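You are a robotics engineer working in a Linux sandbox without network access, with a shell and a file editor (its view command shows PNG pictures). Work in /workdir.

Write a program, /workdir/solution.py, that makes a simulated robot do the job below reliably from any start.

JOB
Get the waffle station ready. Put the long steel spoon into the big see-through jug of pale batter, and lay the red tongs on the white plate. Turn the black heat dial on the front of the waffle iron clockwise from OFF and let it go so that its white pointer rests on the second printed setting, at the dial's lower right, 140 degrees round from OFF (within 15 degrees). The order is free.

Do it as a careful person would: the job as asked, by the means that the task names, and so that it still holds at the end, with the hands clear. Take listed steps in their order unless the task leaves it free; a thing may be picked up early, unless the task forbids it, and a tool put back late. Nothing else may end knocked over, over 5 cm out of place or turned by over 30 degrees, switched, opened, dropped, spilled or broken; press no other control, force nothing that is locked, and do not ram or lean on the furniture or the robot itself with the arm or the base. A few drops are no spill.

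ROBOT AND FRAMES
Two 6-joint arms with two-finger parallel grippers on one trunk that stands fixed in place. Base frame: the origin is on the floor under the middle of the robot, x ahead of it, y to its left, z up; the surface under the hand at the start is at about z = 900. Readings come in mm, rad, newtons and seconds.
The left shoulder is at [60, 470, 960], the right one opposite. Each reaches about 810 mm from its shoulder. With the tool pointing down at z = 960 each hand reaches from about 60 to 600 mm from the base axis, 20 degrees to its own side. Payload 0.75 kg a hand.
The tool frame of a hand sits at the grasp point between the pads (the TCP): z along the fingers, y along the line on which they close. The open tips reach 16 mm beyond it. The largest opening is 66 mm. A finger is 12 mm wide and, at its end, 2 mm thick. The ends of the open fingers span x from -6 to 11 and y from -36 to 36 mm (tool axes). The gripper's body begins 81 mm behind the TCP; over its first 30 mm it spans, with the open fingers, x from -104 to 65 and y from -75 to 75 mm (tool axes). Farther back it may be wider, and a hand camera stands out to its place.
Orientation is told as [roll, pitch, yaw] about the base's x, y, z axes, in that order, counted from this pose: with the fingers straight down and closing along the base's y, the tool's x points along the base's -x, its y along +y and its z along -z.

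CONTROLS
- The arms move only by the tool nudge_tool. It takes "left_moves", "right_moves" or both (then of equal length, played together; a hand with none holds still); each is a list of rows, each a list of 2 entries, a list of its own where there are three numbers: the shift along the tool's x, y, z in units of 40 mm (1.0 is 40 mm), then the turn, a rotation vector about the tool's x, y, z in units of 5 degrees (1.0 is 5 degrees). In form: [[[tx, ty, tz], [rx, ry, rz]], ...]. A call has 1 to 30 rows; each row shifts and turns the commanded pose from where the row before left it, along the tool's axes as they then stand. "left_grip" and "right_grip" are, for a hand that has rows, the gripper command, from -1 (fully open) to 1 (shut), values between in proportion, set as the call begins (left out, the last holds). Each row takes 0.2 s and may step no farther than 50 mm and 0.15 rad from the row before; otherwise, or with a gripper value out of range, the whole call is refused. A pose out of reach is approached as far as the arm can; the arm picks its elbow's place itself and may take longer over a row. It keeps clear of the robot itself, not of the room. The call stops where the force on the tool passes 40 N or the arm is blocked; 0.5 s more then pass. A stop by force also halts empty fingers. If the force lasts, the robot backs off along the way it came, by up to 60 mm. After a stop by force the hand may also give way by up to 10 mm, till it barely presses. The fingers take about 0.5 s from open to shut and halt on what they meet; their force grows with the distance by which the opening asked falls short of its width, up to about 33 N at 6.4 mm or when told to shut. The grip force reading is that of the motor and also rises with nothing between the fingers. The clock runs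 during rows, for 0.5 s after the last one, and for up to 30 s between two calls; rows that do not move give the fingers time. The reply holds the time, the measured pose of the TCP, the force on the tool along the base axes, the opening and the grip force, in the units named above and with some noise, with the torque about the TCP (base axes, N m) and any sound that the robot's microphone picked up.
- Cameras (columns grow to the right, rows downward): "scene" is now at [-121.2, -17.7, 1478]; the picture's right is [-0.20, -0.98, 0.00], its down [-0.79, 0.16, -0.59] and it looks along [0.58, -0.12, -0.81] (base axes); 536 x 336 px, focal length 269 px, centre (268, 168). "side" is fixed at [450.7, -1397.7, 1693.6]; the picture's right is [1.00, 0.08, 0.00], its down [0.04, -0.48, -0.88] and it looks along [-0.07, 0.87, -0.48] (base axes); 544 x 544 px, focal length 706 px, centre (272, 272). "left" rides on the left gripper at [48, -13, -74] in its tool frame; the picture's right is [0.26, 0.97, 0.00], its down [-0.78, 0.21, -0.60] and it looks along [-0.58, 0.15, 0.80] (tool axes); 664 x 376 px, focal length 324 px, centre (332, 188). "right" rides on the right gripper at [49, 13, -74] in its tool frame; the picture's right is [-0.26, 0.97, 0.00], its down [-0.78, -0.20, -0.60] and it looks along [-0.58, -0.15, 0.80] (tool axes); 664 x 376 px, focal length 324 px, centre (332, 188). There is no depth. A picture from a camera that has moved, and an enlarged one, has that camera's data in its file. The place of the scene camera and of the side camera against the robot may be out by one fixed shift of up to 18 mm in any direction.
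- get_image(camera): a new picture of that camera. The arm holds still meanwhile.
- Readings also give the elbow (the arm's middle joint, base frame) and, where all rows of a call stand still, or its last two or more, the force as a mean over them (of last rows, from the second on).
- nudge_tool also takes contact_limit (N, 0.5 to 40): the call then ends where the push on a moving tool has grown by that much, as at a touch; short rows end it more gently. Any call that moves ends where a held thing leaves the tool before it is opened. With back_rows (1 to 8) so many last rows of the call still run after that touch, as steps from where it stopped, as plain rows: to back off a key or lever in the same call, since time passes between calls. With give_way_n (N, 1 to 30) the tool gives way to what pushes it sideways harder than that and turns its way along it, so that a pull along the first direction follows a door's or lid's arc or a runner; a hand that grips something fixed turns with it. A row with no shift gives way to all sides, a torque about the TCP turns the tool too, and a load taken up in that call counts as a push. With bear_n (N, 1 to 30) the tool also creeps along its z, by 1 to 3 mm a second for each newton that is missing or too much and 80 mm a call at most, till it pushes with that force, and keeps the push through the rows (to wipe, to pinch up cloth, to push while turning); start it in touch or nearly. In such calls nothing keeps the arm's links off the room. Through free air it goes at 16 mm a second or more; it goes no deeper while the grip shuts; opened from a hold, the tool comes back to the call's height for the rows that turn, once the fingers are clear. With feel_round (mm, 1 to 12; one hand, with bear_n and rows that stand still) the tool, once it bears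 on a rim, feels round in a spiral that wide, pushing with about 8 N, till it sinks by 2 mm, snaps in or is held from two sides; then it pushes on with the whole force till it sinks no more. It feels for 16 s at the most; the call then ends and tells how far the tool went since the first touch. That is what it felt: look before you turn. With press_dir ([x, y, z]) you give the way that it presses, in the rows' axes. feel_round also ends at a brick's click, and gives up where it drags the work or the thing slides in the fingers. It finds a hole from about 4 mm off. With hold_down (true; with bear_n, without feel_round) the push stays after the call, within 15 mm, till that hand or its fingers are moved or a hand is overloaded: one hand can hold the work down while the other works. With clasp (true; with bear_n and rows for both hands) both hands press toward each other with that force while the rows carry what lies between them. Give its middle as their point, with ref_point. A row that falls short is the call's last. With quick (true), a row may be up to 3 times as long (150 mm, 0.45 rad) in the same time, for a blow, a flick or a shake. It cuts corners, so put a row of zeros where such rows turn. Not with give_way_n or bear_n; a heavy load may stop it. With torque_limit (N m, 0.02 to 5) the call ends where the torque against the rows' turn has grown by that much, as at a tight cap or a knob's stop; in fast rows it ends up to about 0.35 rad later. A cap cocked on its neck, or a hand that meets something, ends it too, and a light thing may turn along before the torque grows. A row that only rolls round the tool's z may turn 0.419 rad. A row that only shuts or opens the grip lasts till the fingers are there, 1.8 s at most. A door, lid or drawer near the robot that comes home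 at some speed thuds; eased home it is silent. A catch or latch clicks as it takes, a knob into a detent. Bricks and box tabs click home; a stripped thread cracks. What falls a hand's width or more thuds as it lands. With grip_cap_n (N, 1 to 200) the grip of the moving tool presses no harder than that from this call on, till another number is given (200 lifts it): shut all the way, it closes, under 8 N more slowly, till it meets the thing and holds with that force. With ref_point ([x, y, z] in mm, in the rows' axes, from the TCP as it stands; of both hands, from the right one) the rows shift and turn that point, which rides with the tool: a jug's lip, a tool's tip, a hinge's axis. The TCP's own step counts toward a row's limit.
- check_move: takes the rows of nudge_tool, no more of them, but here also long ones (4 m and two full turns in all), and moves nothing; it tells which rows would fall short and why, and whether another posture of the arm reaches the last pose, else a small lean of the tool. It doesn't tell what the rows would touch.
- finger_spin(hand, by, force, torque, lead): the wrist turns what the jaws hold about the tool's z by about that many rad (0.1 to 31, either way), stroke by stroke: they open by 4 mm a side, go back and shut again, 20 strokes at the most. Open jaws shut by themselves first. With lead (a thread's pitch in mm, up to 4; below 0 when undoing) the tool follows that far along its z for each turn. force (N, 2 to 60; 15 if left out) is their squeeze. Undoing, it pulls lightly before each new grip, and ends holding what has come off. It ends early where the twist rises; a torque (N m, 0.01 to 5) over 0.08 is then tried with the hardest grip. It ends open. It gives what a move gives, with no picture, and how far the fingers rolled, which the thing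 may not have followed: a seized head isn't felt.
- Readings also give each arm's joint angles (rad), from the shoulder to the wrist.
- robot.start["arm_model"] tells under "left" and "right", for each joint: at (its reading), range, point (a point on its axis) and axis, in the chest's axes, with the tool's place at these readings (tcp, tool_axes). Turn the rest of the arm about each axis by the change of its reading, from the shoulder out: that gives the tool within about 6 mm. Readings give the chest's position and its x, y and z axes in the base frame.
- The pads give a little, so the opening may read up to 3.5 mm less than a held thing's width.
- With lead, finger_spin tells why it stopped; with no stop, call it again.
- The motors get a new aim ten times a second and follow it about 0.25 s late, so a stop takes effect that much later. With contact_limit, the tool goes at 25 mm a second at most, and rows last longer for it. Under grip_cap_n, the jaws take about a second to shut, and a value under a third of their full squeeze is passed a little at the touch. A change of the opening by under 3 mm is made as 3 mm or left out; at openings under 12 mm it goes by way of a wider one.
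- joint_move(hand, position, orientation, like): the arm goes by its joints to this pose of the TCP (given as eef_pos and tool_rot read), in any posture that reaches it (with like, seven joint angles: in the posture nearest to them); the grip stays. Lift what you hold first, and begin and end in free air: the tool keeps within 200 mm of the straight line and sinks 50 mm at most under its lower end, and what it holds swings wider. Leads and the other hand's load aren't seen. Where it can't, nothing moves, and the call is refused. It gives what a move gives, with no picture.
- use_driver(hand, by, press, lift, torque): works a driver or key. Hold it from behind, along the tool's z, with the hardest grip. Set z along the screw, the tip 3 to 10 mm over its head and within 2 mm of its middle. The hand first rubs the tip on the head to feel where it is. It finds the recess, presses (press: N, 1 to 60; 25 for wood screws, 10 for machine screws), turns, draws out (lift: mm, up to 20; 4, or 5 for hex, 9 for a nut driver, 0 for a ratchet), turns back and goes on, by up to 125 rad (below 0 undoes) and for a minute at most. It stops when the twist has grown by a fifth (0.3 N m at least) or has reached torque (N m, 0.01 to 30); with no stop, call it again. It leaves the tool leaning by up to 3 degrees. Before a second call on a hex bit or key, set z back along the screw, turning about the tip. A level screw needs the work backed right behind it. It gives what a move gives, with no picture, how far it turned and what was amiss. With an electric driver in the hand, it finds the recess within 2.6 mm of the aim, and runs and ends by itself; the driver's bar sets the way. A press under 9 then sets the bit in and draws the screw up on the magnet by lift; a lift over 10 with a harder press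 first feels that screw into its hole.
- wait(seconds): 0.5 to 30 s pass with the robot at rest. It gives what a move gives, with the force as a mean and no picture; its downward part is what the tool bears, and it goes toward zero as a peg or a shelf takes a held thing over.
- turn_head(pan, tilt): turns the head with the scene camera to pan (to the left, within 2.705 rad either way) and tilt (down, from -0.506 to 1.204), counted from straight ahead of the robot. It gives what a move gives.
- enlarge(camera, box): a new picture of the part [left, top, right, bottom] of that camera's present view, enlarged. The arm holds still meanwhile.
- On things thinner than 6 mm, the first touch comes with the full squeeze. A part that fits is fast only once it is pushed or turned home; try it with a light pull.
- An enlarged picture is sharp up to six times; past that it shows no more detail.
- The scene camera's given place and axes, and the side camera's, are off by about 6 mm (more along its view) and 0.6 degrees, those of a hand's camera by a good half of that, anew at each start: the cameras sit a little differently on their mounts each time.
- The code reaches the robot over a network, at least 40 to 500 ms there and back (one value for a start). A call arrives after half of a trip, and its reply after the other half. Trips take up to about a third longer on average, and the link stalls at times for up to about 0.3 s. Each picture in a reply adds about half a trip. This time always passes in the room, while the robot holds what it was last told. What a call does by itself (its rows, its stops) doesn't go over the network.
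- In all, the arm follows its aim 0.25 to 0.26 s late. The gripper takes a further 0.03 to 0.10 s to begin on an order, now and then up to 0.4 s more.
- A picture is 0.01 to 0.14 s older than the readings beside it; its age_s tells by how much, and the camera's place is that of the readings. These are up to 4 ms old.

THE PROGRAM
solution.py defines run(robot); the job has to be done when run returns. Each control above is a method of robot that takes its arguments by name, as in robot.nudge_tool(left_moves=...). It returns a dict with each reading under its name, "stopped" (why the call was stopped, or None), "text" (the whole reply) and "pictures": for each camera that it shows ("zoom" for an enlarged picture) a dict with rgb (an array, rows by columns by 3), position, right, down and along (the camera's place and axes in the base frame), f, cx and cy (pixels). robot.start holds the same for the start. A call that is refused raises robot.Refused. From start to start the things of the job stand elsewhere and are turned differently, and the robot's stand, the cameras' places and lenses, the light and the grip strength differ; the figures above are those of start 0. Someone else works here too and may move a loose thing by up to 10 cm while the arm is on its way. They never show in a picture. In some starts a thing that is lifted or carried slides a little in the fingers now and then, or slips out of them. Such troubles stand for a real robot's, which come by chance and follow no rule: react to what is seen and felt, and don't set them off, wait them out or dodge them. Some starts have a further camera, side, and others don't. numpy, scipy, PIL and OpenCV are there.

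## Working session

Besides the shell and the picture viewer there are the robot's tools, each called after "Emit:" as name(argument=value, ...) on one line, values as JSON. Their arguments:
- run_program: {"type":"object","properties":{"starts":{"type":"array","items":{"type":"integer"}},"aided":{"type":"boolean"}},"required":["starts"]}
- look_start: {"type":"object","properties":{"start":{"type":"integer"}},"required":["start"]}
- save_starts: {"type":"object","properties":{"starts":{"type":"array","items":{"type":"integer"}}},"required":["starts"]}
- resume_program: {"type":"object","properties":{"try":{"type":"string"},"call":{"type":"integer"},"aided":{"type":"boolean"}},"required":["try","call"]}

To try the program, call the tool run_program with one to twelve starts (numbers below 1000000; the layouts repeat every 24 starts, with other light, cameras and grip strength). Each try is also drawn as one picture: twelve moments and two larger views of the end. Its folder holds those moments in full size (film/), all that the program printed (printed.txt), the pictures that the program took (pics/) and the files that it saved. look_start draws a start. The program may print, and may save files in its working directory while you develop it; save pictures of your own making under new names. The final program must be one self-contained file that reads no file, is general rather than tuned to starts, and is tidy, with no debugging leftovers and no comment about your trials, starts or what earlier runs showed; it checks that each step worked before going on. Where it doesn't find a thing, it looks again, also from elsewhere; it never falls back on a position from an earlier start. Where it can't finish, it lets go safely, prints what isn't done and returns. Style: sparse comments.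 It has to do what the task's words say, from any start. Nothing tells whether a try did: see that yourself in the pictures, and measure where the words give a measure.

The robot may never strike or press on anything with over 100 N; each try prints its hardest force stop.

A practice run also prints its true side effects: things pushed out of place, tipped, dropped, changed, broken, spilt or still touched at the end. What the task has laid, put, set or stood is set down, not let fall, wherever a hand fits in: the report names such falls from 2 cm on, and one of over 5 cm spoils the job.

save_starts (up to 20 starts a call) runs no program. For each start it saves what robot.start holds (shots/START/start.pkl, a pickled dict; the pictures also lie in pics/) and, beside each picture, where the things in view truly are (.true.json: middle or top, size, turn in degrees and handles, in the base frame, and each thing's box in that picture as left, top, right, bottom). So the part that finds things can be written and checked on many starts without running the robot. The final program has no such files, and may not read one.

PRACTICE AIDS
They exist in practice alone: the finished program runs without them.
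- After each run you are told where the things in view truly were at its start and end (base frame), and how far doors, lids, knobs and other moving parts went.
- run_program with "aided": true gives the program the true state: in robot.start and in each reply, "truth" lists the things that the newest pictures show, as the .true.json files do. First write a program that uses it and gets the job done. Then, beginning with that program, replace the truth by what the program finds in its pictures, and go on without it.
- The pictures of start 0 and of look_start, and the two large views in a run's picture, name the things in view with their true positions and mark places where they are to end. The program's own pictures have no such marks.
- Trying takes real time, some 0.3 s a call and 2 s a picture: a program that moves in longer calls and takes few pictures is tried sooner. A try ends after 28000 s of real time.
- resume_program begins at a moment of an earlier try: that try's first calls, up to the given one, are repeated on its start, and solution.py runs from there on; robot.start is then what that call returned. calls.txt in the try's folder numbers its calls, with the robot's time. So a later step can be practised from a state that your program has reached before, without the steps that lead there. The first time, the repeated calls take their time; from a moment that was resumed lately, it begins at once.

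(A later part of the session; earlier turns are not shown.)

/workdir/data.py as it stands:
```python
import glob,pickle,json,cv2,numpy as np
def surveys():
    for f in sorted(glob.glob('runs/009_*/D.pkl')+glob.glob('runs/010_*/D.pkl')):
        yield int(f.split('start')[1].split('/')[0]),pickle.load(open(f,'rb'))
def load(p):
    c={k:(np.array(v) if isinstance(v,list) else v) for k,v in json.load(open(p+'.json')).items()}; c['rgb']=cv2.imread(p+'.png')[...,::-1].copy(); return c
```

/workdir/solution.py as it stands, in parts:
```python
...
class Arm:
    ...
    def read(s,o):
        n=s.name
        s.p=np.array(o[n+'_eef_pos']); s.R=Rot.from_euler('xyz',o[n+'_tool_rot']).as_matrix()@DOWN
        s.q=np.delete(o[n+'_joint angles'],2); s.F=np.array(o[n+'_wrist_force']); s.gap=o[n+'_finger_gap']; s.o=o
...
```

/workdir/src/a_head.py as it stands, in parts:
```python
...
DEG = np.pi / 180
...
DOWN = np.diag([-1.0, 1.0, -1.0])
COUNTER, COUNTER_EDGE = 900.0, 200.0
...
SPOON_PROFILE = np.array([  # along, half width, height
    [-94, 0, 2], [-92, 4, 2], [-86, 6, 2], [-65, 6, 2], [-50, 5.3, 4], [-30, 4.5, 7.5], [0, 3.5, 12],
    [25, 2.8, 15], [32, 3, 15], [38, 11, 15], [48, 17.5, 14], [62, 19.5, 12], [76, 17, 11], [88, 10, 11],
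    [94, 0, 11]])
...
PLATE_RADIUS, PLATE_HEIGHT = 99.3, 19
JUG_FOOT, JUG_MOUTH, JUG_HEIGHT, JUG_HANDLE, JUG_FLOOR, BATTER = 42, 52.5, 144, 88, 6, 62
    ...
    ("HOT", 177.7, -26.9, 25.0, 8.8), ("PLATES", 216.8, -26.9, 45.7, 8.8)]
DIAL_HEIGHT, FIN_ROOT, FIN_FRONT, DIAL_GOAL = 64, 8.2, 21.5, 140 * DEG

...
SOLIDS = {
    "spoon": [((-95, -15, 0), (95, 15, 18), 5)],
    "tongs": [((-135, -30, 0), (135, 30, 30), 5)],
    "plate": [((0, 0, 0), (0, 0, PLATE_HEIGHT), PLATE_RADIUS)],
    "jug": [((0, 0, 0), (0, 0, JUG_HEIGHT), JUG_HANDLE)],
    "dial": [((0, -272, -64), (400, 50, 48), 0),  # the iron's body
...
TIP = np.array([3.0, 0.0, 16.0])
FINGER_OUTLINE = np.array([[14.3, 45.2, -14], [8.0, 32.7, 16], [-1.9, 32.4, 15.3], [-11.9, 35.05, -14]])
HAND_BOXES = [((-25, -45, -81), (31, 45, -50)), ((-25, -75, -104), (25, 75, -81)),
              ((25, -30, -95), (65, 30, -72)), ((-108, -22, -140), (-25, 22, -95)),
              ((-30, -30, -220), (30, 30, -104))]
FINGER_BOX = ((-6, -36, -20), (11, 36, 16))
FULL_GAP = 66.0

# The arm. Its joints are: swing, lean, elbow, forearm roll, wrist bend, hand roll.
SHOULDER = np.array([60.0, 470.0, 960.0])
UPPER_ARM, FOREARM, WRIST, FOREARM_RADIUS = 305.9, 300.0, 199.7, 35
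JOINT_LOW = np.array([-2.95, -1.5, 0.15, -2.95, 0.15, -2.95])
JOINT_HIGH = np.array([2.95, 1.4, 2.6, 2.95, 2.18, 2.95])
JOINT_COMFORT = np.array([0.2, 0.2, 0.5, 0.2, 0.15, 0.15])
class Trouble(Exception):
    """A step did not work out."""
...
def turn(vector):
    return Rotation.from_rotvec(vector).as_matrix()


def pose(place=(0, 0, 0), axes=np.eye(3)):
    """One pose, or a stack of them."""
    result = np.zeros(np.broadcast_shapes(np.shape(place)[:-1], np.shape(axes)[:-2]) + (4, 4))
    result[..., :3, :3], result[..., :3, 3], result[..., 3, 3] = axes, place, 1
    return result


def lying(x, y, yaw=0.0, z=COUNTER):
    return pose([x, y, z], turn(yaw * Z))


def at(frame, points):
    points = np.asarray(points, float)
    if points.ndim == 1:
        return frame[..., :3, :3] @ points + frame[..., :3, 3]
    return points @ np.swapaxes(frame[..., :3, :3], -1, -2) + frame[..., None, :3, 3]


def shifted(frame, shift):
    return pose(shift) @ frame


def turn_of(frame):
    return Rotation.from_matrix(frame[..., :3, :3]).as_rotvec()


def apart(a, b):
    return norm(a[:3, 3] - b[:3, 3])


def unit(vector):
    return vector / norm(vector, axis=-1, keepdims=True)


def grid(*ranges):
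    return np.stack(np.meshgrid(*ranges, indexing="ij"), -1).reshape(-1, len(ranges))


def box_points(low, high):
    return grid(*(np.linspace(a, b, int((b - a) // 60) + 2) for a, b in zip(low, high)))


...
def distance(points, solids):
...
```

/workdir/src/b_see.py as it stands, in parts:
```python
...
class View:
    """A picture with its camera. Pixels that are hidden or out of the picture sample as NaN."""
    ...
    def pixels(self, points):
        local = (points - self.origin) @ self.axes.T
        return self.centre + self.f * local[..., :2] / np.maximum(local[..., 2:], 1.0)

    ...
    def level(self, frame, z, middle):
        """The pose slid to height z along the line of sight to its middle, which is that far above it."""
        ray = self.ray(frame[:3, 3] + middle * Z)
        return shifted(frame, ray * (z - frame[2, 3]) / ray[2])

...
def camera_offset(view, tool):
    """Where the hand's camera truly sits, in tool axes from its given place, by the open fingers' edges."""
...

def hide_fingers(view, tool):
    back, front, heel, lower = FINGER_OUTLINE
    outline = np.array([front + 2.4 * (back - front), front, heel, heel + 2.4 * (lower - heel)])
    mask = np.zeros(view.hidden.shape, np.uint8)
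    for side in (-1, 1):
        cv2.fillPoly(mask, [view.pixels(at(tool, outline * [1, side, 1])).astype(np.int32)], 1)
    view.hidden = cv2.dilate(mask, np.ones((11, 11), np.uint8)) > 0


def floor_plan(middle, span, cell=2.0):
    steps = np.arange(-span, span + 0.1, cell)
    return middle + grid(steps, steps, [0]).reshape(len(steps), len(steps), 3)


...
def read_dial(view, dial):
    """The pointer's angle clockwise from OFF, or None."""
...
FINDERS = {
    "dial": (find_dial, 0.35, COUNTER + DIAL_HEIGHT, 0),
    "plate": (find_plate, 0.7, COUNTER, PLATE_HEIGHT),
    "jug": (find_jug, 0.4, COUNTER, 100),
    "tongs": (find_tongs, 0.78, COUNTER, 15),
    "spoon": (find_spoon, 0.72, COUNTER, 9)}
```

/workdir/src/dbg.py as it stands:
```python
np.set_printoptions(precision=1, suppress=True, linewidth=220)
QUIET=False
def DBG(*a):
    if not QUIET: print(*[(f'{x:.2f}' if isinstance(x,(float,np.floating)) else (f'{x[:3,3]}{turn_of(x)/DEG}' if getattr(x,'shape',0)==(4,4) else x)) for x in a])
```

```bash
cd /workdir && cat > src/c_arm.py <<'E'
# ---------------------------------------------------------------- moving

HAND_POINTS = np.vstack([box_points(*box) for box in HAND_BOXES])
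FINGER_POINTS = box_points(*FINGER_BOX)


def about(axis, angles):
    return turn(np.multiply.outer(angles, axis))


class Arm:
    """One arm. Its readings are off from what the head camera sees by about `offset`."""

    def __init__(self, robot, name):
        self.robot, self.name = robot, name
        side = 1 if name == "left" else -1
        self.shoulder = SHOULDER * [1, side, 1]
        self.rest = pose([240, 560 * side, 1170], DOWN)
        self.offset, self.slack, self.held = np.zeros(3), np.zeros(6), np.zeros((0, 3))
        self.note(robot.start)
        self.camera_shift, self.camera_trust = np.zeros(3), 0.5
        self.calibrate(robot.start["pictures"][name])

    def note(self, reply):
        axes = Rotation.from_euler("xyz", reply[self.name + "_tool_rot"]).as_matrix() @ DOWN
        self.tool = pose(reply[self.name + "_eef_pos"], axes)
        self.joints = self.solve(self.tool)
        self.gap = reply[self.name + "_finger_gap"]

    def calibrate(self, picture):
        shift, trust = camera_offset(View(picture), self.tool)
        DBG('camera', self.name, shift, trust)
        if trust > self.camera_trust:
            self.camera_shift, self.camera_trust = shift, trust

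    def view(self):
        reply = self.robot.get_image(camera=self.name)
        view = View(reply["pictures"][self.name], 4 * DEG)
        view.origin += self.tool[:3, :3] @ self.camera_shift
        hide_fingers(view, self.tool, self.gap)
        return view

    def solve(self, tool):
        wrist = at(tool, -WRIST * Z) - self.shoulder
        cosine = (norm(wrist, axis=-1) ** 2 - UPPER_ARM ** 2 - FOREARM ** 2) / (2 * UPPER_ARM * FOREARM)
        swing, elbow = np.arctan2(wrist[..., 1], wrist[..., 0]), np.arccos(np.clip(cosine, -1, 1))
        lean = (np.arctan2(norm(wrist[..., :2], axis=-1), wrist[..., 2])
                - np.arctan2(FOREARM * np.sin(elbow), UPPER_ARM + FOREARM * np.cos(elbow)))
        hand = about(Y, -lean - elbow) @ about(Z, -swing) @ tool[..., :3, :3]
        return np.stack([swing, lean, elbow, np.arctan2(hand[..., 1, 2], hand[..., 0, 2]),
                         np.arccos(np.clip(hand[..., 2, 2], -1, 1)),
                         np.arctan2(hand[..., 2, 1], -hand[..., 2, 0])], -1)

    def forearm(self, joints):
        swing, lean, elbow = joints.T[:3]
        upper = pose(self.shoulder, about(Z, swing) @ about(Y, lean))
        return upper @ pose(UPPER_ARM * Z, about(Y, elbow)) @ pose(FOREARM * Z)

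    def forward(self, joints):
        roll, bend, spin = joints.T[3:]
        return self.forearm(joints) @ pose(axes=about(Z, roll) @ about(Y, bend) @ about(Z, spin)) @ pose(WRIST * Z)

    def clearance(self, joints, solids, points=HAND_POINTS):
        hand = distance(at(self.forward(joints), points) - self.offset, solids)
        forearm = distance(at(self.forearm(joints), -np.outer(np.arange(0, 301, 60), Z)) - self.offset, solids)
        return np.minimum(hand.min(-1), forearm.min(-1) - FOREARM_RADIUS)

    def ease(self, tools, solids):
        """For poses as the head camera has them: 1 where reach and room are ample, 0 or less where they fail."""
        joints = self.solve(shifted(tools, self.offset))
        reach = (np.minimum(joints - JOINT_LOW, JOINT_HIGH - joints) / JOINT_COMFORT).min(-1)
        return np.minimum(np.minimum(reach, (self.clearance(joints, solids) - 5) / 30), 1)

    def play(self):
        """How far each joint's command must turn back before friction lets the joint follow."""
        radius = norm((at(self.tool, -WRIST * Z) - self.shoulder)[:2])
        return np.array([0.3, 0.005 * radius, 0.8, 0.3, 0.6, 0.3]) * DEG

    def send(self, rows, **options):
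        reply = self.robot.nudge_tool(**{self.name + "_moves": rows}, **options)
        self.note(reply)
        if len(self.held) and self.gap < EMPTY_GAP:
            raise Trouble("it slipped out of the fingers")
        return reply["stopped"]

    def follow(self, path, stride=30, **options):
        """Go through joint positions; tells why the arm stopped early, if it did."""
        aims, last = [self.joints - self.slack], self.joints
        for goal in path:
            share = np.clip((goal - last) / (0.6 * DEG), -1, 1)
            self.slack, last = np.clip(self.slack - share * self.play(), 0, self.play()), goal
            aims.append(goal - self.slack)
        rows = []
        for start, end in zip(aims, aims[1:]):
            for count in itertools.count(1):
                tools = self.forward(np.linspace(start, end, count + 1))
                steps = inv(tools[:-1]) @ tools[1:]
                if norm(steps[:, :3, 3], axis=1).max() < stride and norm(turn_of(steps), axis=1).max() < 0.13:
                    break
            rows += np.stack([steps[:, :3, 3] / 40, turn_of(steps) / (5 * DEG)], 1).tolist()
        for first in range(0, len(rows), 30):
            stopped = self.send(rows[first:first + 30], **options)
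            if stopped:
                self.slack = np.zeros(6)
                return stopped
        self.slack = np.clip(self.joints - aims[-1], 0, self.play())
        return None

    def move(self, path, stride=30):
        stopped = self.follow(path, stride)
        if stopped:
            raise Trouble(f"the {self.name} arm was stopped: {stopped}")

    def line(self, goal):
        count = int(apart(goal, self.tool) // 40) + 1
        share = np.arange(1, count + 1)[:, None] / count
        step = inv(self.tool) @ goal
        path = self.solve(self.tool @ pose(share * step[:3, 3], turn(share * turn_of(step))))
        if np.any(path < JOINT_LOW - 0.08) or np.any(path > JOINT_HIGH + 0.08):
            raise Trouble(f"the {self.name} arm does not reach there")
        return path

    def reach(self, goal, within=3.0, stride=20):
        """A straight move, repeated till the readings agree."""
        for _ in range(4):
            self.move(self.line(goal), stride)
            DBG('   reach err', self.tool[:3, 3] - goal[:3, 3], turn_of(inv(goal) @ self.tool) / DEG)
            if apart(goal, self.tool) < within:
                break

    def feel(self, goal, beyond, early, limit=6):
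        """Creep to where a touch is expected and on; tells how far short of there the tool ends."""
        way = unit(beyond)
        for _ in range(3):
            before = self.tool
            stopped = self.follow(self.line(shifted(goal, beyond)), 4, contact_limit=limit)
            short = (goal - self.tool)[:3, 3] @ way
            DBG('   feel err', self.tool[:3, 3] - goal[:3, 3], turn_of(inv(goal) @ self.tool) / DEG)
            if not stopped or short < early or apart(before, self.tool) < 1.5:
                break
        return short

    def travel(self, goal, solids):
        """A long move, drawn up and in as far as the things on the way demand."""
        ends = np.array([self.tool, goal])
        wrists = at(ends, -WRIST * Z) - self.shoulder
        points = np.vstack([HAND_POINTS, FINGER_POINTS, self.held])
        routes = []
        for height, radius in itertools.product((0, 290, 350, 410, 470), (600, 480, 400, 320)):
            up = np.maximum(wrists[:, 2:], height)
            out = np.minimum(norm(wrists[:, :2], axis=1, keepdims=True), radius)
            out = np.minimum(out, np.sqrt(np.maximum(595 ** 2 - up ** 2, 100 ** 2)))
            via = shifted(ends, np.c_[unit(wrists[:, :2]) * out, up] - wrists)
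            for middle in ([], via[:1], via[1:], via):
                path = self.solve(np.array([self.tool, *middle, goal]))
                path[1:-1] = np.clip(path[1:-1], JOINT_LOW, JOINT_HIGH)
                dense = np.vstack([np.linspace(a, b, int(np.abs(a - b).max() / 0.1) + 6)
                                   for a, b in zip(path, path[1:])])
                tips = self.forward(dense)[:, :3, 3]
                room = self.clearance(dense, solids, points)
                gone = np.r_[0, np.cumsum(norm(np.diff(tips, axis=0), axis=1))]
                wanted = np.minimum(50, np.minimum(room[0] + 0.2 * gone, room[-1] + 0.2 * (gone[-1] - gone)))
                overhang = max(0, COUNTER_EDGE + 60 - tips[:, 0].min()) if len(self.held) else 0
                cost = 30 * (wanted - room).max() + 5 * overhang + gone[-1] + 10 * len(middle)
                routes.append((cost + 20 * np.abs(np.diff(path, axis=0)).sum(), room.min(), path[1:]))
        _, room, path = min(routes, key=lambda route: route[0])
        DBG('  travel', self.name, room, self.forward(path)[:, :3, 3].round().tolist())
        self.move(path, 30 if len(self.held) else 40)

    def open_to(self, gap):
        self.held = self.held[:0]
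        self.send([STILL] * 2, **{self.name + "_grip": 1 - 2 * min(gap, FULL_GAP) / FULL_GAP})

    def shut(self, force):
        self.send([STILL] * 6, grip_cap_n=force, **{self.name + "_grip": 1})
        if self.gap < EMPTY_GAP:
            raise Trouble("the fingers shut on nothing")


E
python3 - <<'E'
s=open('/workdir/src/a_head.py').read()
s=s.replace("FULL_GAP = 66.0\n","FULL_GAP, EMPTY_GAP = 66.0, 2.0\nSTILL = [[0, 0, 0], [0, 0, 0]]\n")
open('/workdir/src/a_head.py','w').write(s)
s=open('/workdir/src/b_see.py').read()
a=s.index('def hide_fingers'); b=s.index('def floor_plan')
s=s[:a]+'''def hide_fingers(view, tool, gap):
    back, front, heel, lower = FINGER_OUTLINE - [0, (FULL_GAP - gap) / 2, 0]
    outline = np.array([front + 2.4 * (back - front), front, heel, heel + 2.4 * (lower - heel)])
    corners = np.vstack([outline, np.c_[outline[:, 0], np.full(4, gap / 2), outline[:, 2]]])
    mask = np.zeros(view.hidden.shape, np.uint8)
    for side in (-1, 1):
        cv2.fillPoly(mask, [cv2.convexHull(view.pixels(at(tool, corners * [1, side, 1])).astype(np.int32))], 1)
    view.hidden = cv2.dilate(mask, np.ones((11, 11), np.uint8)) > 0


'''+s[b:]
open('/workdir/src/b_see.py','w').write(s)
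E
cat > src/d_job.py <<'E'
# ---------------------------------------------------------------- the job

def grip_on(along, tilt, flipped, height):
    """The tool's pose on a lying thing, in its frame: the fingers close across it and point ahead by tilt."""
    return pose([along, 0, height], turn(-tilt * DEG * Y) @ turn(flipped * np.pi * Z) @ DOWN) @ pose(-TIP)


# Ways to hold each thing: the pose, what speaks against it, and whether the thing can go to its goal so.
GRIPS = {
    "tongs": [(grip_on(along, tilt, flipped, 4), abs(tilt) / 150 + abs(along + 20) / 150, True)
              for along in (-20, -50) for tilt in (0, -15, 15, -30, 30) for flipped in (0, 1)],
    "spoon": [(grip_on(-36, tilt, flipped, 2), (33 - tilt) / 80 + 0.25 * (1 - flipped), True)
              for tilt in (33, 25) for flipped in (0, 1)]
             + [(grip_on(-10, tilt, flipped, 1), abs(tilt) / 150, False)
                for tilt in (0, -25, 25) for flipped in (0, 1)]}


def lookout(tool):
    """The pose from which the hand's camera overlooks a place of work."""
    return shifted(tool @ pose([60, 0, -50]), 60 * Z)


def standing_spoon(jug, heading):
    """The spoon with its bowl on the jug's floor and its handle leaning toward the heading."""
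    axes = turn((90 + SPOON_LEAN) * DEG * Y) @ turn(np.pi * X)
    return jug @ pose(axes=about(Z, heading)) @ pose([-16, 0, JUG_FLOOR], axes) @ pose(-SPOON_PROFILE[-1])


def dial_grip(dial, yaw, pitch, angle):
    """The tool's pose with the fingertips on the dial's fin when that stands at the angle."""
    ahead = turn(yaw * DEG * Z) @ turn(pitch * DEG * Y) @ X
    across = unit(np.cross(about(X, angle) @ Z, ahead))
    axes = np.stack(np.broadcast_arrays(np.cross(across, ahead), across, ahead), -1)
    return dial @ pose(-FIN_HOLD * X, axes) @ pose(5 * Z - TIP)


class Station:
    def __init__(self, robot):
        self.robot = robot
        self.arms = [Arm(robot, "left"), Arm(robot, "right")]
        self.cameras = {name: View(picture) for name, picture in robot.start["pictures"].items()}
        self.where, self.seen, self.tiles = {}, {}, {}
        self.pointer, self.spoon_in = None, False

    # ---- looking

    def turn_head(self, pan):
        self.robot.turn_head(pan=pan, tilt=0.8)
        self.cameras["scene"] = View(self.robot.get_image(camera="scene")["pictures"]["scene"])
        self.tiles = {}

    def zoom(self, point, radius, camera="scene"):
        view = self.cameras[camera]
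        middle, half = view.pixels(point), radius * view.f / ((point - view.origin) @ view.axes[2])
        size = np.array(view.hidden.shape[::-1])
        if half < 0 or np.any(middle < 0) or np.any(middle > size):
            return None
        box = np.clip([middle - [half, 0.63 * half], middle + [half, 0.63 * half]], 0, size)
        return View(self.robot.enlarge(camera=camera, box=box.astype(int).ravel().tolist())["pictures"]["zoom"])

    def spot(self, name, place, camera="scene", span=50):
        """Look closely for a thing at a place."""
        finder, least, height, middle = FINDERS[name]
        place = np.r_[place[:2], height]
        if name == "tongs" and "plate" in self.where and norm(place - self.where["plate"][:3, 3]) < PLATE_RADIUS:
            place[2] += TONGS_RAISED
        view = self.zoom(place + middle * Z - (100 * Y if name == "dial" else 0), ZOOMS[name], camera)
        frame, quality = finder(view, place, span) if view else (None, 0)
        DBG(' spot', name, place, quality, frame)
        if quality < least:
            return False
        self.where[name], self.seen[name] = view.level(frame, place[2], middle), view
        if name == "dial":
            self.pointer = read_dial(view, frame)
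            self.where[name] = pose(self.where[name][:3, 3])
        return True

    def search(self, name, camera="scene"):
        """Look over the counter part by part, then closely at the likeliest places."""
        finder, least, height, middle = FINDERS[name]
        likely = []
        for x, y in TILES:
            if (camera, x, y) not in self.tiles:
                self.tiles[camera, x, y] = self.zoom(np.array([x, y, COUNTER + 30]), 290, camera)
            view = self.tiles[camera, x, y]
            frame, quality = finder(view, np.array([x, y, height]), 190) if view else (None, 0)
            if quality > 0.5 * least:
                likely.append((quality, view.level(frame, height, middle)[:3, 3]))
            if quality > least + 0.15:
                break
        likely.sort(key=lambda entry: -entry[0])
        return any(self.spot(name, place, camera) for _, place in likely[:2])

    def locate(self, name):
        if name in self.where and self.spot(name, self.where[name][:3, 3]) or self.search(name):
            return
        found = False
        for pan in (0.45, -0.45):
            if not found:
                self.turn_head(pan)
                found = self.search(name)
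        self.turn_head(0.0)
        if not found and "side" in self.cameras:
            self.search(name, "side")

    def survey(self):
        self.seen, self.tiles, self.pointer = {}, {}, None
        for name in FINDERS:
            if name == "spoon" and self.spoon_in:
                continue
            self.locate(name)

    def sight(self, arm, name, span=60):
        """Find a thing with the hand's camera, in the frame of that arm's readings."""
        finder, least, _, _ = FINDERS[name]
        view = arm.view()
        frame, quality = finder(view, self.where[name][:3, 3] + arm.offset, span)
        DBG(' sight', name, quality, frame, None if frame is None else (frame - self.where[name])[:3, 3])
        if quality < 0.85 * least:
            raise Trouble(f"the {name} is not where it was seen")
        arm.offset = (frame - self.where[name])[:3, 3]
        return frame

    # ---- planning

    def solids(self, *left_out):
        found = [] if "counter" in left_out else [(np.eye(4), (0, -2000, 0), (2000, 2000, COUNTER), 0)]
        for name, frame in self.where.items():
            if name not in left_out:
                found += [(frame, *solid) for solid in SOLIDS[name]]
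        return found

    def ease(self, arm, name, frames, grip, into_jug=False):
        tools = frames @ grip
        solids = self.solids(name, "jug" if into_jug else name)
        above = shifted(tools, OVER_JUG * Z) if into_jug else lookout(tools)
        return np.minimum(arm.ease(tools, solids), arm.ease(above, solids))

    def room_for(self, name, frames, *left_out):
        points = at(frames, box_points(*SOLIDS[name][0][:2]))
        free = np.minimum(distance(points, self.solids(name, "counter", *left_out)), points[..., 0] - COUNTER_EDGE + 20)
        return np.minimum(free.min(-1) / 40, 1)

    def plan(self, name, goals):
        """Arm, grip and the pose to bring the thing to: a goal, or else a free place from which one is easier."""
        into_jug = name == "spoon"
        room = np.ones(len(goals)) if into_jug else self.room_for(name, goals, "plate")
        ways = [(arm, *grip) for arm in self.arms for grip in GRIPS[name]]
        picks, puts = [], []
        for arm, grip, cost, final in ways:
            picks.append(self.ease(arm, name, self.where[name], grip) - cost)
            joints = arm.solve(goals @ grip)
            effort = np.abs(joints - arm.solve(self.where[name] @ grip)).sum(-1) + 4 * np.abs(joints[:, 3])
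            puts.append(np.minimum(self.ease(arm, name, goals, grip, into_jug), room) - cost - 0.02 * effort - 9 * (not final))
        picks, puts = np.array(picks)[:, None], np.array(puts)

        def best(first, second, frames):
            both = np.minimum(first, second)
            way, index = np.unravel_index(np.argmax(both + 0.2 * (first + second)), both.shape)
            DBG(' plan', name, ways[way][0].name, way % len(GRIPS[name]), both[way, index], picks[way, 0], frames[index])
            return both[way, index], (*ways[way][:2], frames[index])

        value, direct = best(picks, puts, goals)
        if value < 0.4:
            places = np.array([lying(*p) for p in grid([300, 350, 400], np.arange(-200, 501, 50), np.arange(0, 360, 45) * DEG)])
            stops = np.array([self.ease(arm, name, places, grip) - cost for arm, grip, cost, _ in ways])
            onward = np.minimum(np.minimum(stops, puts.max(1, keepdims=True)).max(0), self.room_for(name, places))
            onward -= norm(places[:, :3, 3] - self.where[name][:3, 3], axis=1) / 3000
            other, detour = best(picks, np.minimum(stops, onward), places)
            if other > max(value + 0.15, -0.2):
                return (*detour, False)
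        if value < -0.2:
            raise Trouble(f"no hand gets at the {name}")
        return (*direct, True)

    # ---- handling

    def go(self, arm, tool, *left_out):
        arm.travel(shifted(tool, arm.offset), self.solids(*left_out))

    def pick_up(self, arm, name, grip):
        self.go(arm, lookout(self.where[name] @ grip))
        frame = self.sight(arm, name)
        if norm(turn_of(inv(frame) @ self.where[name])) > 15 * DEG:
            raise Trouble(f"the {name} has been turned")
        arm.reach(shifted(frame @ grip, HOVER[name] * Z), 6)
        frame, quality, seen = FITS[name](arm.view(), frame)
        DBG(' near', frame, quality, seen)
        if quality < 0.5 or seen < 0.08:
            raise Trouble(f"the {name} is no longer under the hand")
        tool = frame @ grip
        if name == "spoon":
            arm.open_to(32)
            arm.reach(shifted(tool, 18 * Z), 4)
            if arm.feel(tool, -14 * Z, 7) > 12:
                raise Trouble("something is in the fingers' way")
            arm.follow(arm.line(shifted(arm.tool, -3 * Z)))
        elif arm.feel(tool, -1 * Z, 8) > 14:
            raise Trouble("something is in the fingers' way")
        arm.shut(200)
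        arm.held = at(inv(grip), box_points(*SOLIDS[name][0][:2]))
        arm.reach(shifted(tool, 70 * Z), 15, 12)

    def set_down(self, arm, name, grip, goal, on_plate):
        self.go(arm, lookout(goal @ grip), name)
        if on_plate:
            goal = shifted(goal, (self.sight(arm, "plate", 130) - self.where["plate"])[:3, 3] - arm.offset)
        tool = shifted(goal @ grip, arm.offset)
        arm.reach(shifted(tool, 35 * Z), 5)
        arm.feel(tool, -25 * Z, 12, 5)
        self.where[name] = goal
        for gap in np.linspace(arm.gap, FULL_GAP if name == "tongs" else 32, 4)[1:]:
            arm.open_to(gap)
        arm.reach(shifted(arm.tool, 70 * Z), 15, 12)

    def move_tongs(self):
        plate = self.where["plate"]
        goals = plate @ pose(TONGS_RAISED * Z, about(Z, np.arange(0, 360, 15) * DEG))
        arm, grip, goal, final = self.plan("tongs", goals)
        self.pick_up(arm, "tongs", grip)
        self.set_down(arm, "tongs", grip, goal, final)

    def move_spoon(self):
        jug = self.where["jug"]
        arm, grip, goal, final = self.plan("spoon", standing_spoon(jug, np.arange(-90, 91, 10) * DEG))
        if not final:
            self.pick_up(arm, "spoon", grip)
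            self.set_down(arm, "spoon", grip, goal, False)
            return
        over = shifted(goal @ grip, OVER_JUG * Z)
        joints = arm.solve(over if over[2, 0] > 0 else over @ pose(axes=turn(np.pi * Z)))
        self.go(arm, shifted(arm.forward(np.clip(joints, JOINT_LOW + 0.1, JOINT_HIGH - 0.1)), -40 * Z))
        self.sight(arm, "jug")
        offset = arm.offset
        self.pick_up(arm, "spoon", grip)
        arm.offset = offset
        self.go(arm, over, "spoon")
        arm.reach(shifted(over, offset), 4)
        v = self.zoom(jug[:3, 3] + 190 * Z, 300)
        SAVE('held', v, shifted(arm.tool, -offset) @ inv(grip), jug, grip)
        tool = shifted(goal @ grip, offset)
        arm.feel(tool, -15 * Z, 12, 4)
        v = self.zoom(jug[:3, 3] + 100 * Z, 200)
        SAVE('down', v, shifted(arm.tool, -offset) @ inv(grip), jug, grip)
        arm.open_to(24)
        arm.reach(shifted(arm.tool @ pose(-50 * Z), 50 * Z), 15, 10)
        self.where["spoon"] = goal
        self.spoon_in = True

    def plan_stroke(self, pointer):
        """The best way to turn the dial toward its goal in one stroke, and how good it is."""
        solids, strokes = self.solids(), []
        for arm, pitch, yaw, flip, share in itertools.product(
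                self.arms, (24, 29, 34, 40), range(-30, 31, 5), (0, np.pi), (1, 0.5)):
            angles = np.linspace(pointer, pointer + share * (DIAL_GOAL - pointer), 8) + flip
            tools = dial_grip(self.where["dial"], yaw, pitch, angles)
            if np.abs(np.diff(arm.solve(shifted(tools, arm.offset)), axis=0)).max() < 1:
                value = arm.ease(tools, solids).min() - pitch / 60 - abs(yaw) / 70 - 0.6 * (1 - share)
                strokes.append((value, arm, yaw, pitch, angles))
        return max(strokes, key=lambda stroke: stroke[0])

    def turn_dial(self):
        value, arm, yaw, pitch, angles = self.plan_stroke(self.pointer)
        DBG(' stroke', value, arm.name, yaw, pitch, angles[[0, -1]] / DEG)
        self.go(arm, self.facing(dial_grip(self.where["dial"], yaw, pitch, angles[0])))
        dial = self.sight(arm, "dial", 50)
        arm.reach(dial_grip(dial, yaw, pitch, angles[0]) @ pose(-32 * Z), 5)
        dial = self.sight(arm, "dial", 15)
        tools = dial_grip(dial, yaw, pitch, angles)
        arm.open_to(26)
        arm.reach(tools[0] @ pose(-18 * Z))
        arm.feel(tools[0], 1.5 * tools[0, :3, 2], 4)
        v = self.zoom(self.where["dial"][:3, 3], 100)
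        arm.shut(15)
        arm.move(arm.solve(tools[1:]))
        DBG('   turn err', arm.tool[:3, 3] - tools[-1][:3, 3], turn_of(inv(tools[-1]) @ arm.tool) / DEG)
        arm.open_to(26)
        arm.reach(arm.tool @ pose(-60 * Z), 15, 12)

    def facing(self, tool):
        return tool @ pose(-75 * Z, turn(14 * DEG * Y))

    def rest(self):
        for arm in self.arms:
            if apart(arm.tool, arm.rest) > 40:
                arm.travel(arm.rest, self.solids())
            if arm.gap < FULL_GAP - 3:
                arm.open_to(FULL_GAP)


def run(robot):
    station = Station(WRAP(robot))
    station.rest()
    station.turn_head(0.0)
    for step in (station.move_tongs, station.turn_dial, station.move_spoon):
        station.survey()
        try:
            step()
        except Trouble as trouble:
            print("TROUBLE", trouble)
        station.rest()
    station.survey()
    END()
E
python3 - <<'E'
s=open('/workdir/src/a_head.py').read()
s=s.replace("DIAL_HEIGHT, FIN_ROOT, FIN_FRONT, DIAL_GOAL = 64, 8.2, 21.5, 140 * DEG","DIAL_HEIGHT, FIN_HOLD, FIN_FRONT, DIAL_GOAL = 64, 16, 22.3, 140 * DEG")
open('/workdir/src/a_head.py','w').write(s)
s=open('/workdir/src/d_job.py').read()
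s=s.replace('''the job

def grip_on''','''the job

TILES = [(x, y) for y in (0, 340, -340) for x in (340, 570)]
ZOOMS = {"dial": 190, "plate": 200, "jug": 200, "tongs": 240, "spoon": 190}
FITS = {"tongs": fit_tongs, "spoon": fit_spoon}
HOVER = {"tongs": 48, "spoon": 36}
TONGS_RAISED, SPOON_LEAN, OVER_JUG = 14, 18, 180


def grip_on''')
open('/workdir/src/d_job.py','w').write(s)
E
cat >> src/dbg.py <<'E'
import pickle
def SAVE(tag,*a):
    import os
    k=0
    while os.path.exists(f'{tag}{k}.pkl'): k+=1
    pickle.dump([dict(rgb=np.uint8(x.rgb),position=x.origin,right=x.axes[0],down=x.axes[1],along=x.axes[2],f=x.f,cx=x.centre[0]+.5,cy=x.centre[1]+.5) if hasattr(x,'hidden') else x for x in a],open(f'{tag}{k}.pkl','wb'))
def END(): print('\n'.join([' '*100]*22))
class WRAP:
    def __init__(s,r): s.r=r; s.start=r.start; s.Refused=r.Refused; s.n=0
    def __getattr__(s,k):
        def f(**a):
            o=getattr(s.r,k)(**a); s.n+=1
            if k=='nudge_tool':
                h='left' if 'left_moves' in a else 'right'
                t={t['name']:t for t in o.get('truth',[])}
                DBG(f'     #{s.n}',h[0],len(a[h+'_moves']),{k[-5:]:round(v,2) for k,v in a.items() if 'moves' not in k},np.array(o[h+'_eef_pos']),'F',np.array(o[h+'_wrist_force']).round(),'gap',o[h+'_finger_gap'],o[h+'_gripper_force'],str(o['stopped'] or '')[:70],t.get('waffle heat dial',{}).get('now',''),*[l[:150] for l in o['text'].split('\n') if not l.startswith(('left_','right_','chest','head','time','left joints','right joints','stopped'))])
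            return o
        return f
E
cat > build.sh <<'E'
cd /workdir; cat src/a_head.py src/dbg.py src/b_see.py src/c_arm.py src/d_job.py > solution.py; python3 -c "import solution"
E
bash build.sh; cat > t12.py <<'E'
import time,sys,pickle
import solution as S
from solution import *
from data import surveys
class R: start=pickle.load(open('shots/0/start.pkl','rb'))
st=Station(R)
for i,D in surveys():
    T=D['truth']; L=lambda n: lying(*T[n]['centre'][:2],T[n]['yaw']*DEG)
    st.where={'dial':pose(T['waffle heat dial']['pivot']),'plate':pose(L('side plate')[:3,3]),'jug':pose(at(L('batter jug'),[-16,0,0])),'tongs':L('tongs')@pose([0,-16,0]),'spoon':L('spoon')}
    log=[]; S.DBG=lambda *a: log.append(f'{a[2][0]} g{a[3]} {a[4]:.2f} p{a[5]:.2f}')
    t0=time.time()
    f=lambda r: f'{r[0]:.2f} {r[1].name[0]} y{r[2]} p{r[3]} {r[4][[0,-1]]/DEG}'
    d0=f(st.plan_stroke(0))
    a=st.plan('tongs',st.where['plate']@pose(TONGS_RAISED * Z, about(Z, np.arange(0, 360, 15) * DEG)))
    st.where['tongs']=a[2]
    d1=f(st.plan_stroke(0)); log.append('|')
    b=st.plan('spoon',standing_spoon(st.where['jug'],np.arange(-90,91,10)*DEG))
    print(i%24,d0,'/',d1,'|',a[3],b[3],*log,b[0].solve(b[2]@b[1]),round(time.time()-t0,1))
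E
python3 t12.py
```

```text
camera left [ 0.4  0.8 -2.3] 0.97
camera right [1.7 3.7 4. ] 0.87
0 -0.21 l y0 p34 [  0. 140.] / 0.42 l y0 p29 [  0. 140.] | True True r g0 0.96 p1.00 | l g3 0.43 p0.90 [-0.5  0.5  1.3  0.   0.6 -0. ] 0.9
1 0.23 l y-20 p29 [  0. 140.] / 0.42 l y0 p29 [  0. 140.] | True True r g1 0.97 p1.00 | l g3 0.56 p0.90 [-0.4  0.5  1.3  0.   0.6 -0.1] 1.0Traceback (most recent call last):
  File "/workdir/t12.py", line 17, in <module>
    b=st.plan('spoon',standing_spoon(st.where['jug'],np.arange(-90,91,10)*DEG))
  File "/workdir/solution.py", line 888, in plan
    raise Trouble(f"no hand gets at the {name}")
solution.Trouble: no hand gets at the spoon
```

```bash
cd /workdir && python3 - <<'E'
s=open('src/d_job.py').read()
a=s.index('def standing_spoon'); b=s.index('def dial_grip')
s=s[:a]+'''def upright_spoon(tip, lean):
    """The spoon with its bowl's tip at a point and its handle leaning toward x."""
    return pose(tip, turn((90 + lean) * DEG * Y) @ turn(np.pi * X)) @ pose(-SPOON_PROFILE[-1])


SPOON_IN_JUG = upright_spoon([-16, 0, JUG_FLOOR], 18)
SPOON_LIFT = inv(SPOON_IN_JUG) @ upright_spoon([0, 0, JUG_HEIGHT + 35], 0)


'''+s[b:]
s=s.replace("above = shifted(tools, OVER_JUG * Z) if into_jug","above = frames @ SPOON_LIFT @ grip if into_jug")
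s=s.replace("standing_spoon(jug, np.arange(-90, 91, 10) * DEG)","jug @ pose(axes=about(Z, np.arange(-90, 91, 10) * DEG)) @ SPOON_IN_JUG")
s=s.replace("over = shifted(goal @ grip, OVER_JUG * Z)","over = goal @ SPOON_LIFT @ grip")
s=s.replace("TONGS_RAISED, SPOON_LEAN, OVER_JUG = 14, 18, 180","TONGS_RAISED = 14")
open('src/d_job.py','w').write(s)
E
sed -i "s/standing_spoon(st.where\['jug'\],np.arange(-90,91,10)\*DEG)/st.where['jug']@pose(axes=about(Z, np.arange(-90, 91, 10) * DEG)) @ SPOON_IN_JUG/" t12.py; bash build.sh; python3 t12.py
```

```text
camera left [ 0.4  0.8 -2.3] 0.97
camera right [1.7 3.7 4. ] 0.87
0 -0.21 l y0 p34 [  0. 140.] / 0.42 l y0 p29 [  0. 140.] | True True r g0 0.96 p1.00 | l g1 0.87 p0.87 [-0.5  0.6  1.1  0.   0.8 -0. ] 0.8
1 0.23 l y-20 p29 [  0. 140.] / 0.42 l y0 p29 [  0. 140.] | True True r g1 0.97 p1.00 | l g1 0.94 p0.99 [-0.4  0.5  1.1  0.   0.8 -0. ] 0.9
2 -0.21 l y0 p34 [  0. 140.] / 0.42 l y0 p29 [  0. 140.] | False True r g1 -0.30 p-0.30 l g4 0.88 p0.90 | l g1 0.94 p0.99 [-0.1  0.7  0.9 -0.   0.9  0.1] 1.8
3 -0.21 l y0 p34 [  0. 140.] / 0.42 l y0 p29 [  0. 140.] | True True r g3 0.82 p0.89 | l g1 0.60 p0.60 [-0.4  0.4  1.3  0.   0.7 -0. ] 1.0
4 0.15 l y-5 p29 [ 0. 70.] / 0.42 l y0 p29 [  0. 140.] | True True r g1 0.96 p1.00 | l g3 0.56 p0.56 [-0.5  0.5  1.2  0.   0.6 -0. ] 0.9
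5 0.34 l y-10 p29 [  0. 140.] / 0.42 l y0 p29 [  0. 140.] | True True r g1 0.97 p1.00 | l g3 0.50 p0.50 [-0.3  0.3  1.5 -0.   0.5  0. ] 1.0
6 0.01 r y-10 p34 [180. 320.] / 0.42 l y0 p29 [  0. 140.] | True False r g1 0.96 p1.00 | l g1 -0.17 p-0.17 l g5 0.96 p1.00 [-0.6  0.2  1.8  0.   1.1  1.8] 1.5
7 0.04 l y-15 p34 [  0. 140.] / -0.27 l y-20 p34 [ 0. 70.] | True True l g4 0.74 p0.90 | l g1 0.93 p0.99 [-0.1  0.4  1.3  0.1  0.7 -0.1] 0.9
8 0.13 l y-25 p29 [  0. 140.] / 0.31 l y-10 p29 [  0. 140.] | True True r g1 0.97 p1.00 | l g1 0.94 p0.99 [-0.4  0.7  0.9  0.   0.9 -0.1] 0.9
9 -0.21 l y0 p34 [  0. 140.] / 0.21 l y0 p29 [  0. 140.] | False True r g8 -0.21 p-0.21 l g1 0.87 p1.00 | l g1 0.93 p0.99 [ 0.1  0.2  1.5 -0.1  0.7  0.1] 2.1
10 -0.09 l y-30 p29 [  0. 140.] / 0.42 l y0 p29 [  0. 140.] | True True r g3 0.82 p0.90 | l g1 0.95 p0.99 [-0.4  0.6  1.1  0.   0.8 -0. ] 1.0
11 0.22 l y5 p29 [  0. 140.] / 0.42 l y0 p29 [  0. 140.] | True False r g8 0.69 p0.80 | l g3 0.22 p0.22 l g5 0.90 p0.92 [-0.3 -0.   2.1  0.   1.1  1.2] 1.5
12 -0.06 l y0 p34 [  0. 140.] / 0.42 l y0 p29 [  0. 140.] | True False r g0 0.94 p1.00 | l g1 -0.17 p-0.17 l g4 0.94 p1.00 [-0.9  0.3  1.7  0.   1.1 -1.6] 1.4
13 -0.12 l y-25 p34 [  0. 140.] / 0.42 l y0 p29 [  0. 140.] | True True r g0 0.94 p1.00 | l g1 0.93 p0.99 [-0.3  0.4  1.4 -0.   0.7  0. ] 1.0
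14 0.15 l y-5 p29 [ 0. 70.] / 0.42 l y0 p29 [  0. 140.] | True False r g1 0.95 p0.99 | l g3 -0.27 p-0.27 l g6 0.83 p0.83 [-1.1  0.8  1.   0.2  1.7  0.5] 1.5
15 -0.09 l y0 p34 [  0. 140.] / 0.42 l y0 p29 [  0. 140.] | True False r g4 0.83 p0.90 | l g3 0.38 p0.38 l g6 0.83 p0.83 [-1.2  0.8  1.   0.4  1.5  1.1] 1.4
16 -0.20 l y-30 p29 [  0. 140.] / 0.42 l y0 p29 [  0. 140.] | True True r g3 0.82 p0.90 | l g3 0.86 p0.90 [-0.5  0.8  0.8  0.   0.7 -0. ] 1.0
17 -0.12 l y-5 p24 [  0. 140.] / 0.17 r y-10 p34 [180. 320.] | True True r g3 0.82 p0.90 | l g1 0.91 p0.99 [-0.4  0.5  1.1  0.   0.8 -0. ] 0.9
18 -0.13 r y0 p29 [ 0. 70.] / 0.42 l y0 p29 [  0. 140.] | True True r g1 0.95 p1.00 | l g1 0.92 p0.99 [-0.4  0.6  1.  -0.1  0.9  0.1] 0.9
19 -0.31 l y-15 p34 [  0. 140.] / 0.23 l y-20 p29 [  0. 140.] | True True r g2 0.61 p0.61 | l g3 0.83 p0.90 [-0.3  0.4  1.4 -0.1  0.5  0.1] 0.9
20 0.39 l y0 p29 [  0. 140.] / 0.42 l y0 p29 [  0. 140.] | True True r g0 0.94 p1.00 | l g1 0.92 p0.99 [-0.4  0.6  1.1  0.1  0.8 -0.1] 0.8
21 0.20 l y-20 p29 [  0. 140.] / 0.31 l y-10 p29 [  0. 140.] | True True r g0 0.97 p1.00 | l g1 0.91 p0.99 [-0.3  0.4  1.3 -0.1  0.7  0.1] 0.9
22 0.42 l y0 p29 [  0. 140.] / 0.42 l y0 p29 [  0. 140.] | True True r g1 0.96 p1.00 | l g3 0.46 p0.46 [-0.4  0.6  1.2 -0.1  0.6  0.1] 0.9
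23 -0.02 l y-5 p34 [  0. 140.] / 0.42 l y0 p29 [  0. 140.] | True False r g7 0.73 p0.80 | l g3 0.19 p0.19 l g4 0.94 p1.00 [-0.8  0.2  1.9  0.   1.1 -1.5] 1.4
```

Emit:
run_program(starts=[13], aided=true)

```text
start 13: the program ran to its end; ended at 105 s after 64 calls; force stops 0; side effects: none; picture: runs/012_start13/film.png
truly, at the start (base frame, mm): spoon middle [326.0, 206.0, 909.0], turned 46.0 degrees; batter jug middle [554.0, 292.0, 973.0], turned -28.0 degrees; tongs middle [335.0, -37.0, 915.0], turned 25.0 degrees; side plate middle [341.0, -320.0, 910.0], turned -67.0 degrees; waffle heat dial middle [532.0, 31.0, 964.0], turned to 0.0 degrees (shut 0.0, open 210.0); blender speed dial middle [650.0, 721.0, 1066.0], turned to 0.0 degrees (shut 0.0, open 120.0)
truly, at the end (base frame, mm): spoon middle [566.0, 298.0, 993.0], turned 176.0 degrees; batter jug middle [554.0, 292.0, 973.0], turned -28.0 degrees; tongs middle [335.0, -37.0, 915.0], turned 25.0 degrees; side plate middle [341.0, -320.0, 910.0], turned -67.0 degrees; waffle heat dial middle [532.0, 31.0, 964.0], turned to 0.0 degrees (shut 0.0, open 210.0)
truly, parts that move: waffle heat dial turns from 0 (shut) to 210 (open) degrees: 0 at the start, 0 to 0 on the way, 0 at the end; blender speed dial turns from 0 (shut) to 120 (open) degrees: 0 at the start, 0 to 0 on the way, 0 at the end; top counter unit drawer slides from 0 (shut) to 475 (open) mm: 0 at the start, 0 to 0 on the way, 0 at the end; second counter unit drawer slides from 0 (shut) to 475 (open) mm: 0 at the start, 0 to 0 on the way, 0 at the end; waffle iron lid turns from 0 (shut) to 86 (open) degrees: -0 at the start, -0 to -0 on the way, -0 at the end
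0 [536.9  37.2 961.2][ 0.2 -0.5 -0.2]
pointer -0.75 [1.6 0.5] 1.15
 spot plate [ 332.6 -312.4  900. ] 0.99 [ 328.7 -309.5  905.2][0. 0. 0.]
 spot jug [534.4 306.  900. ] 0.65 [525.5 301.5 907. ][0. 0. 0.]
 spot tongs [333.1 -44.2 900. ] 0.94 [318.8 -42.6 919.2][ 0.   0.  24.3]
```

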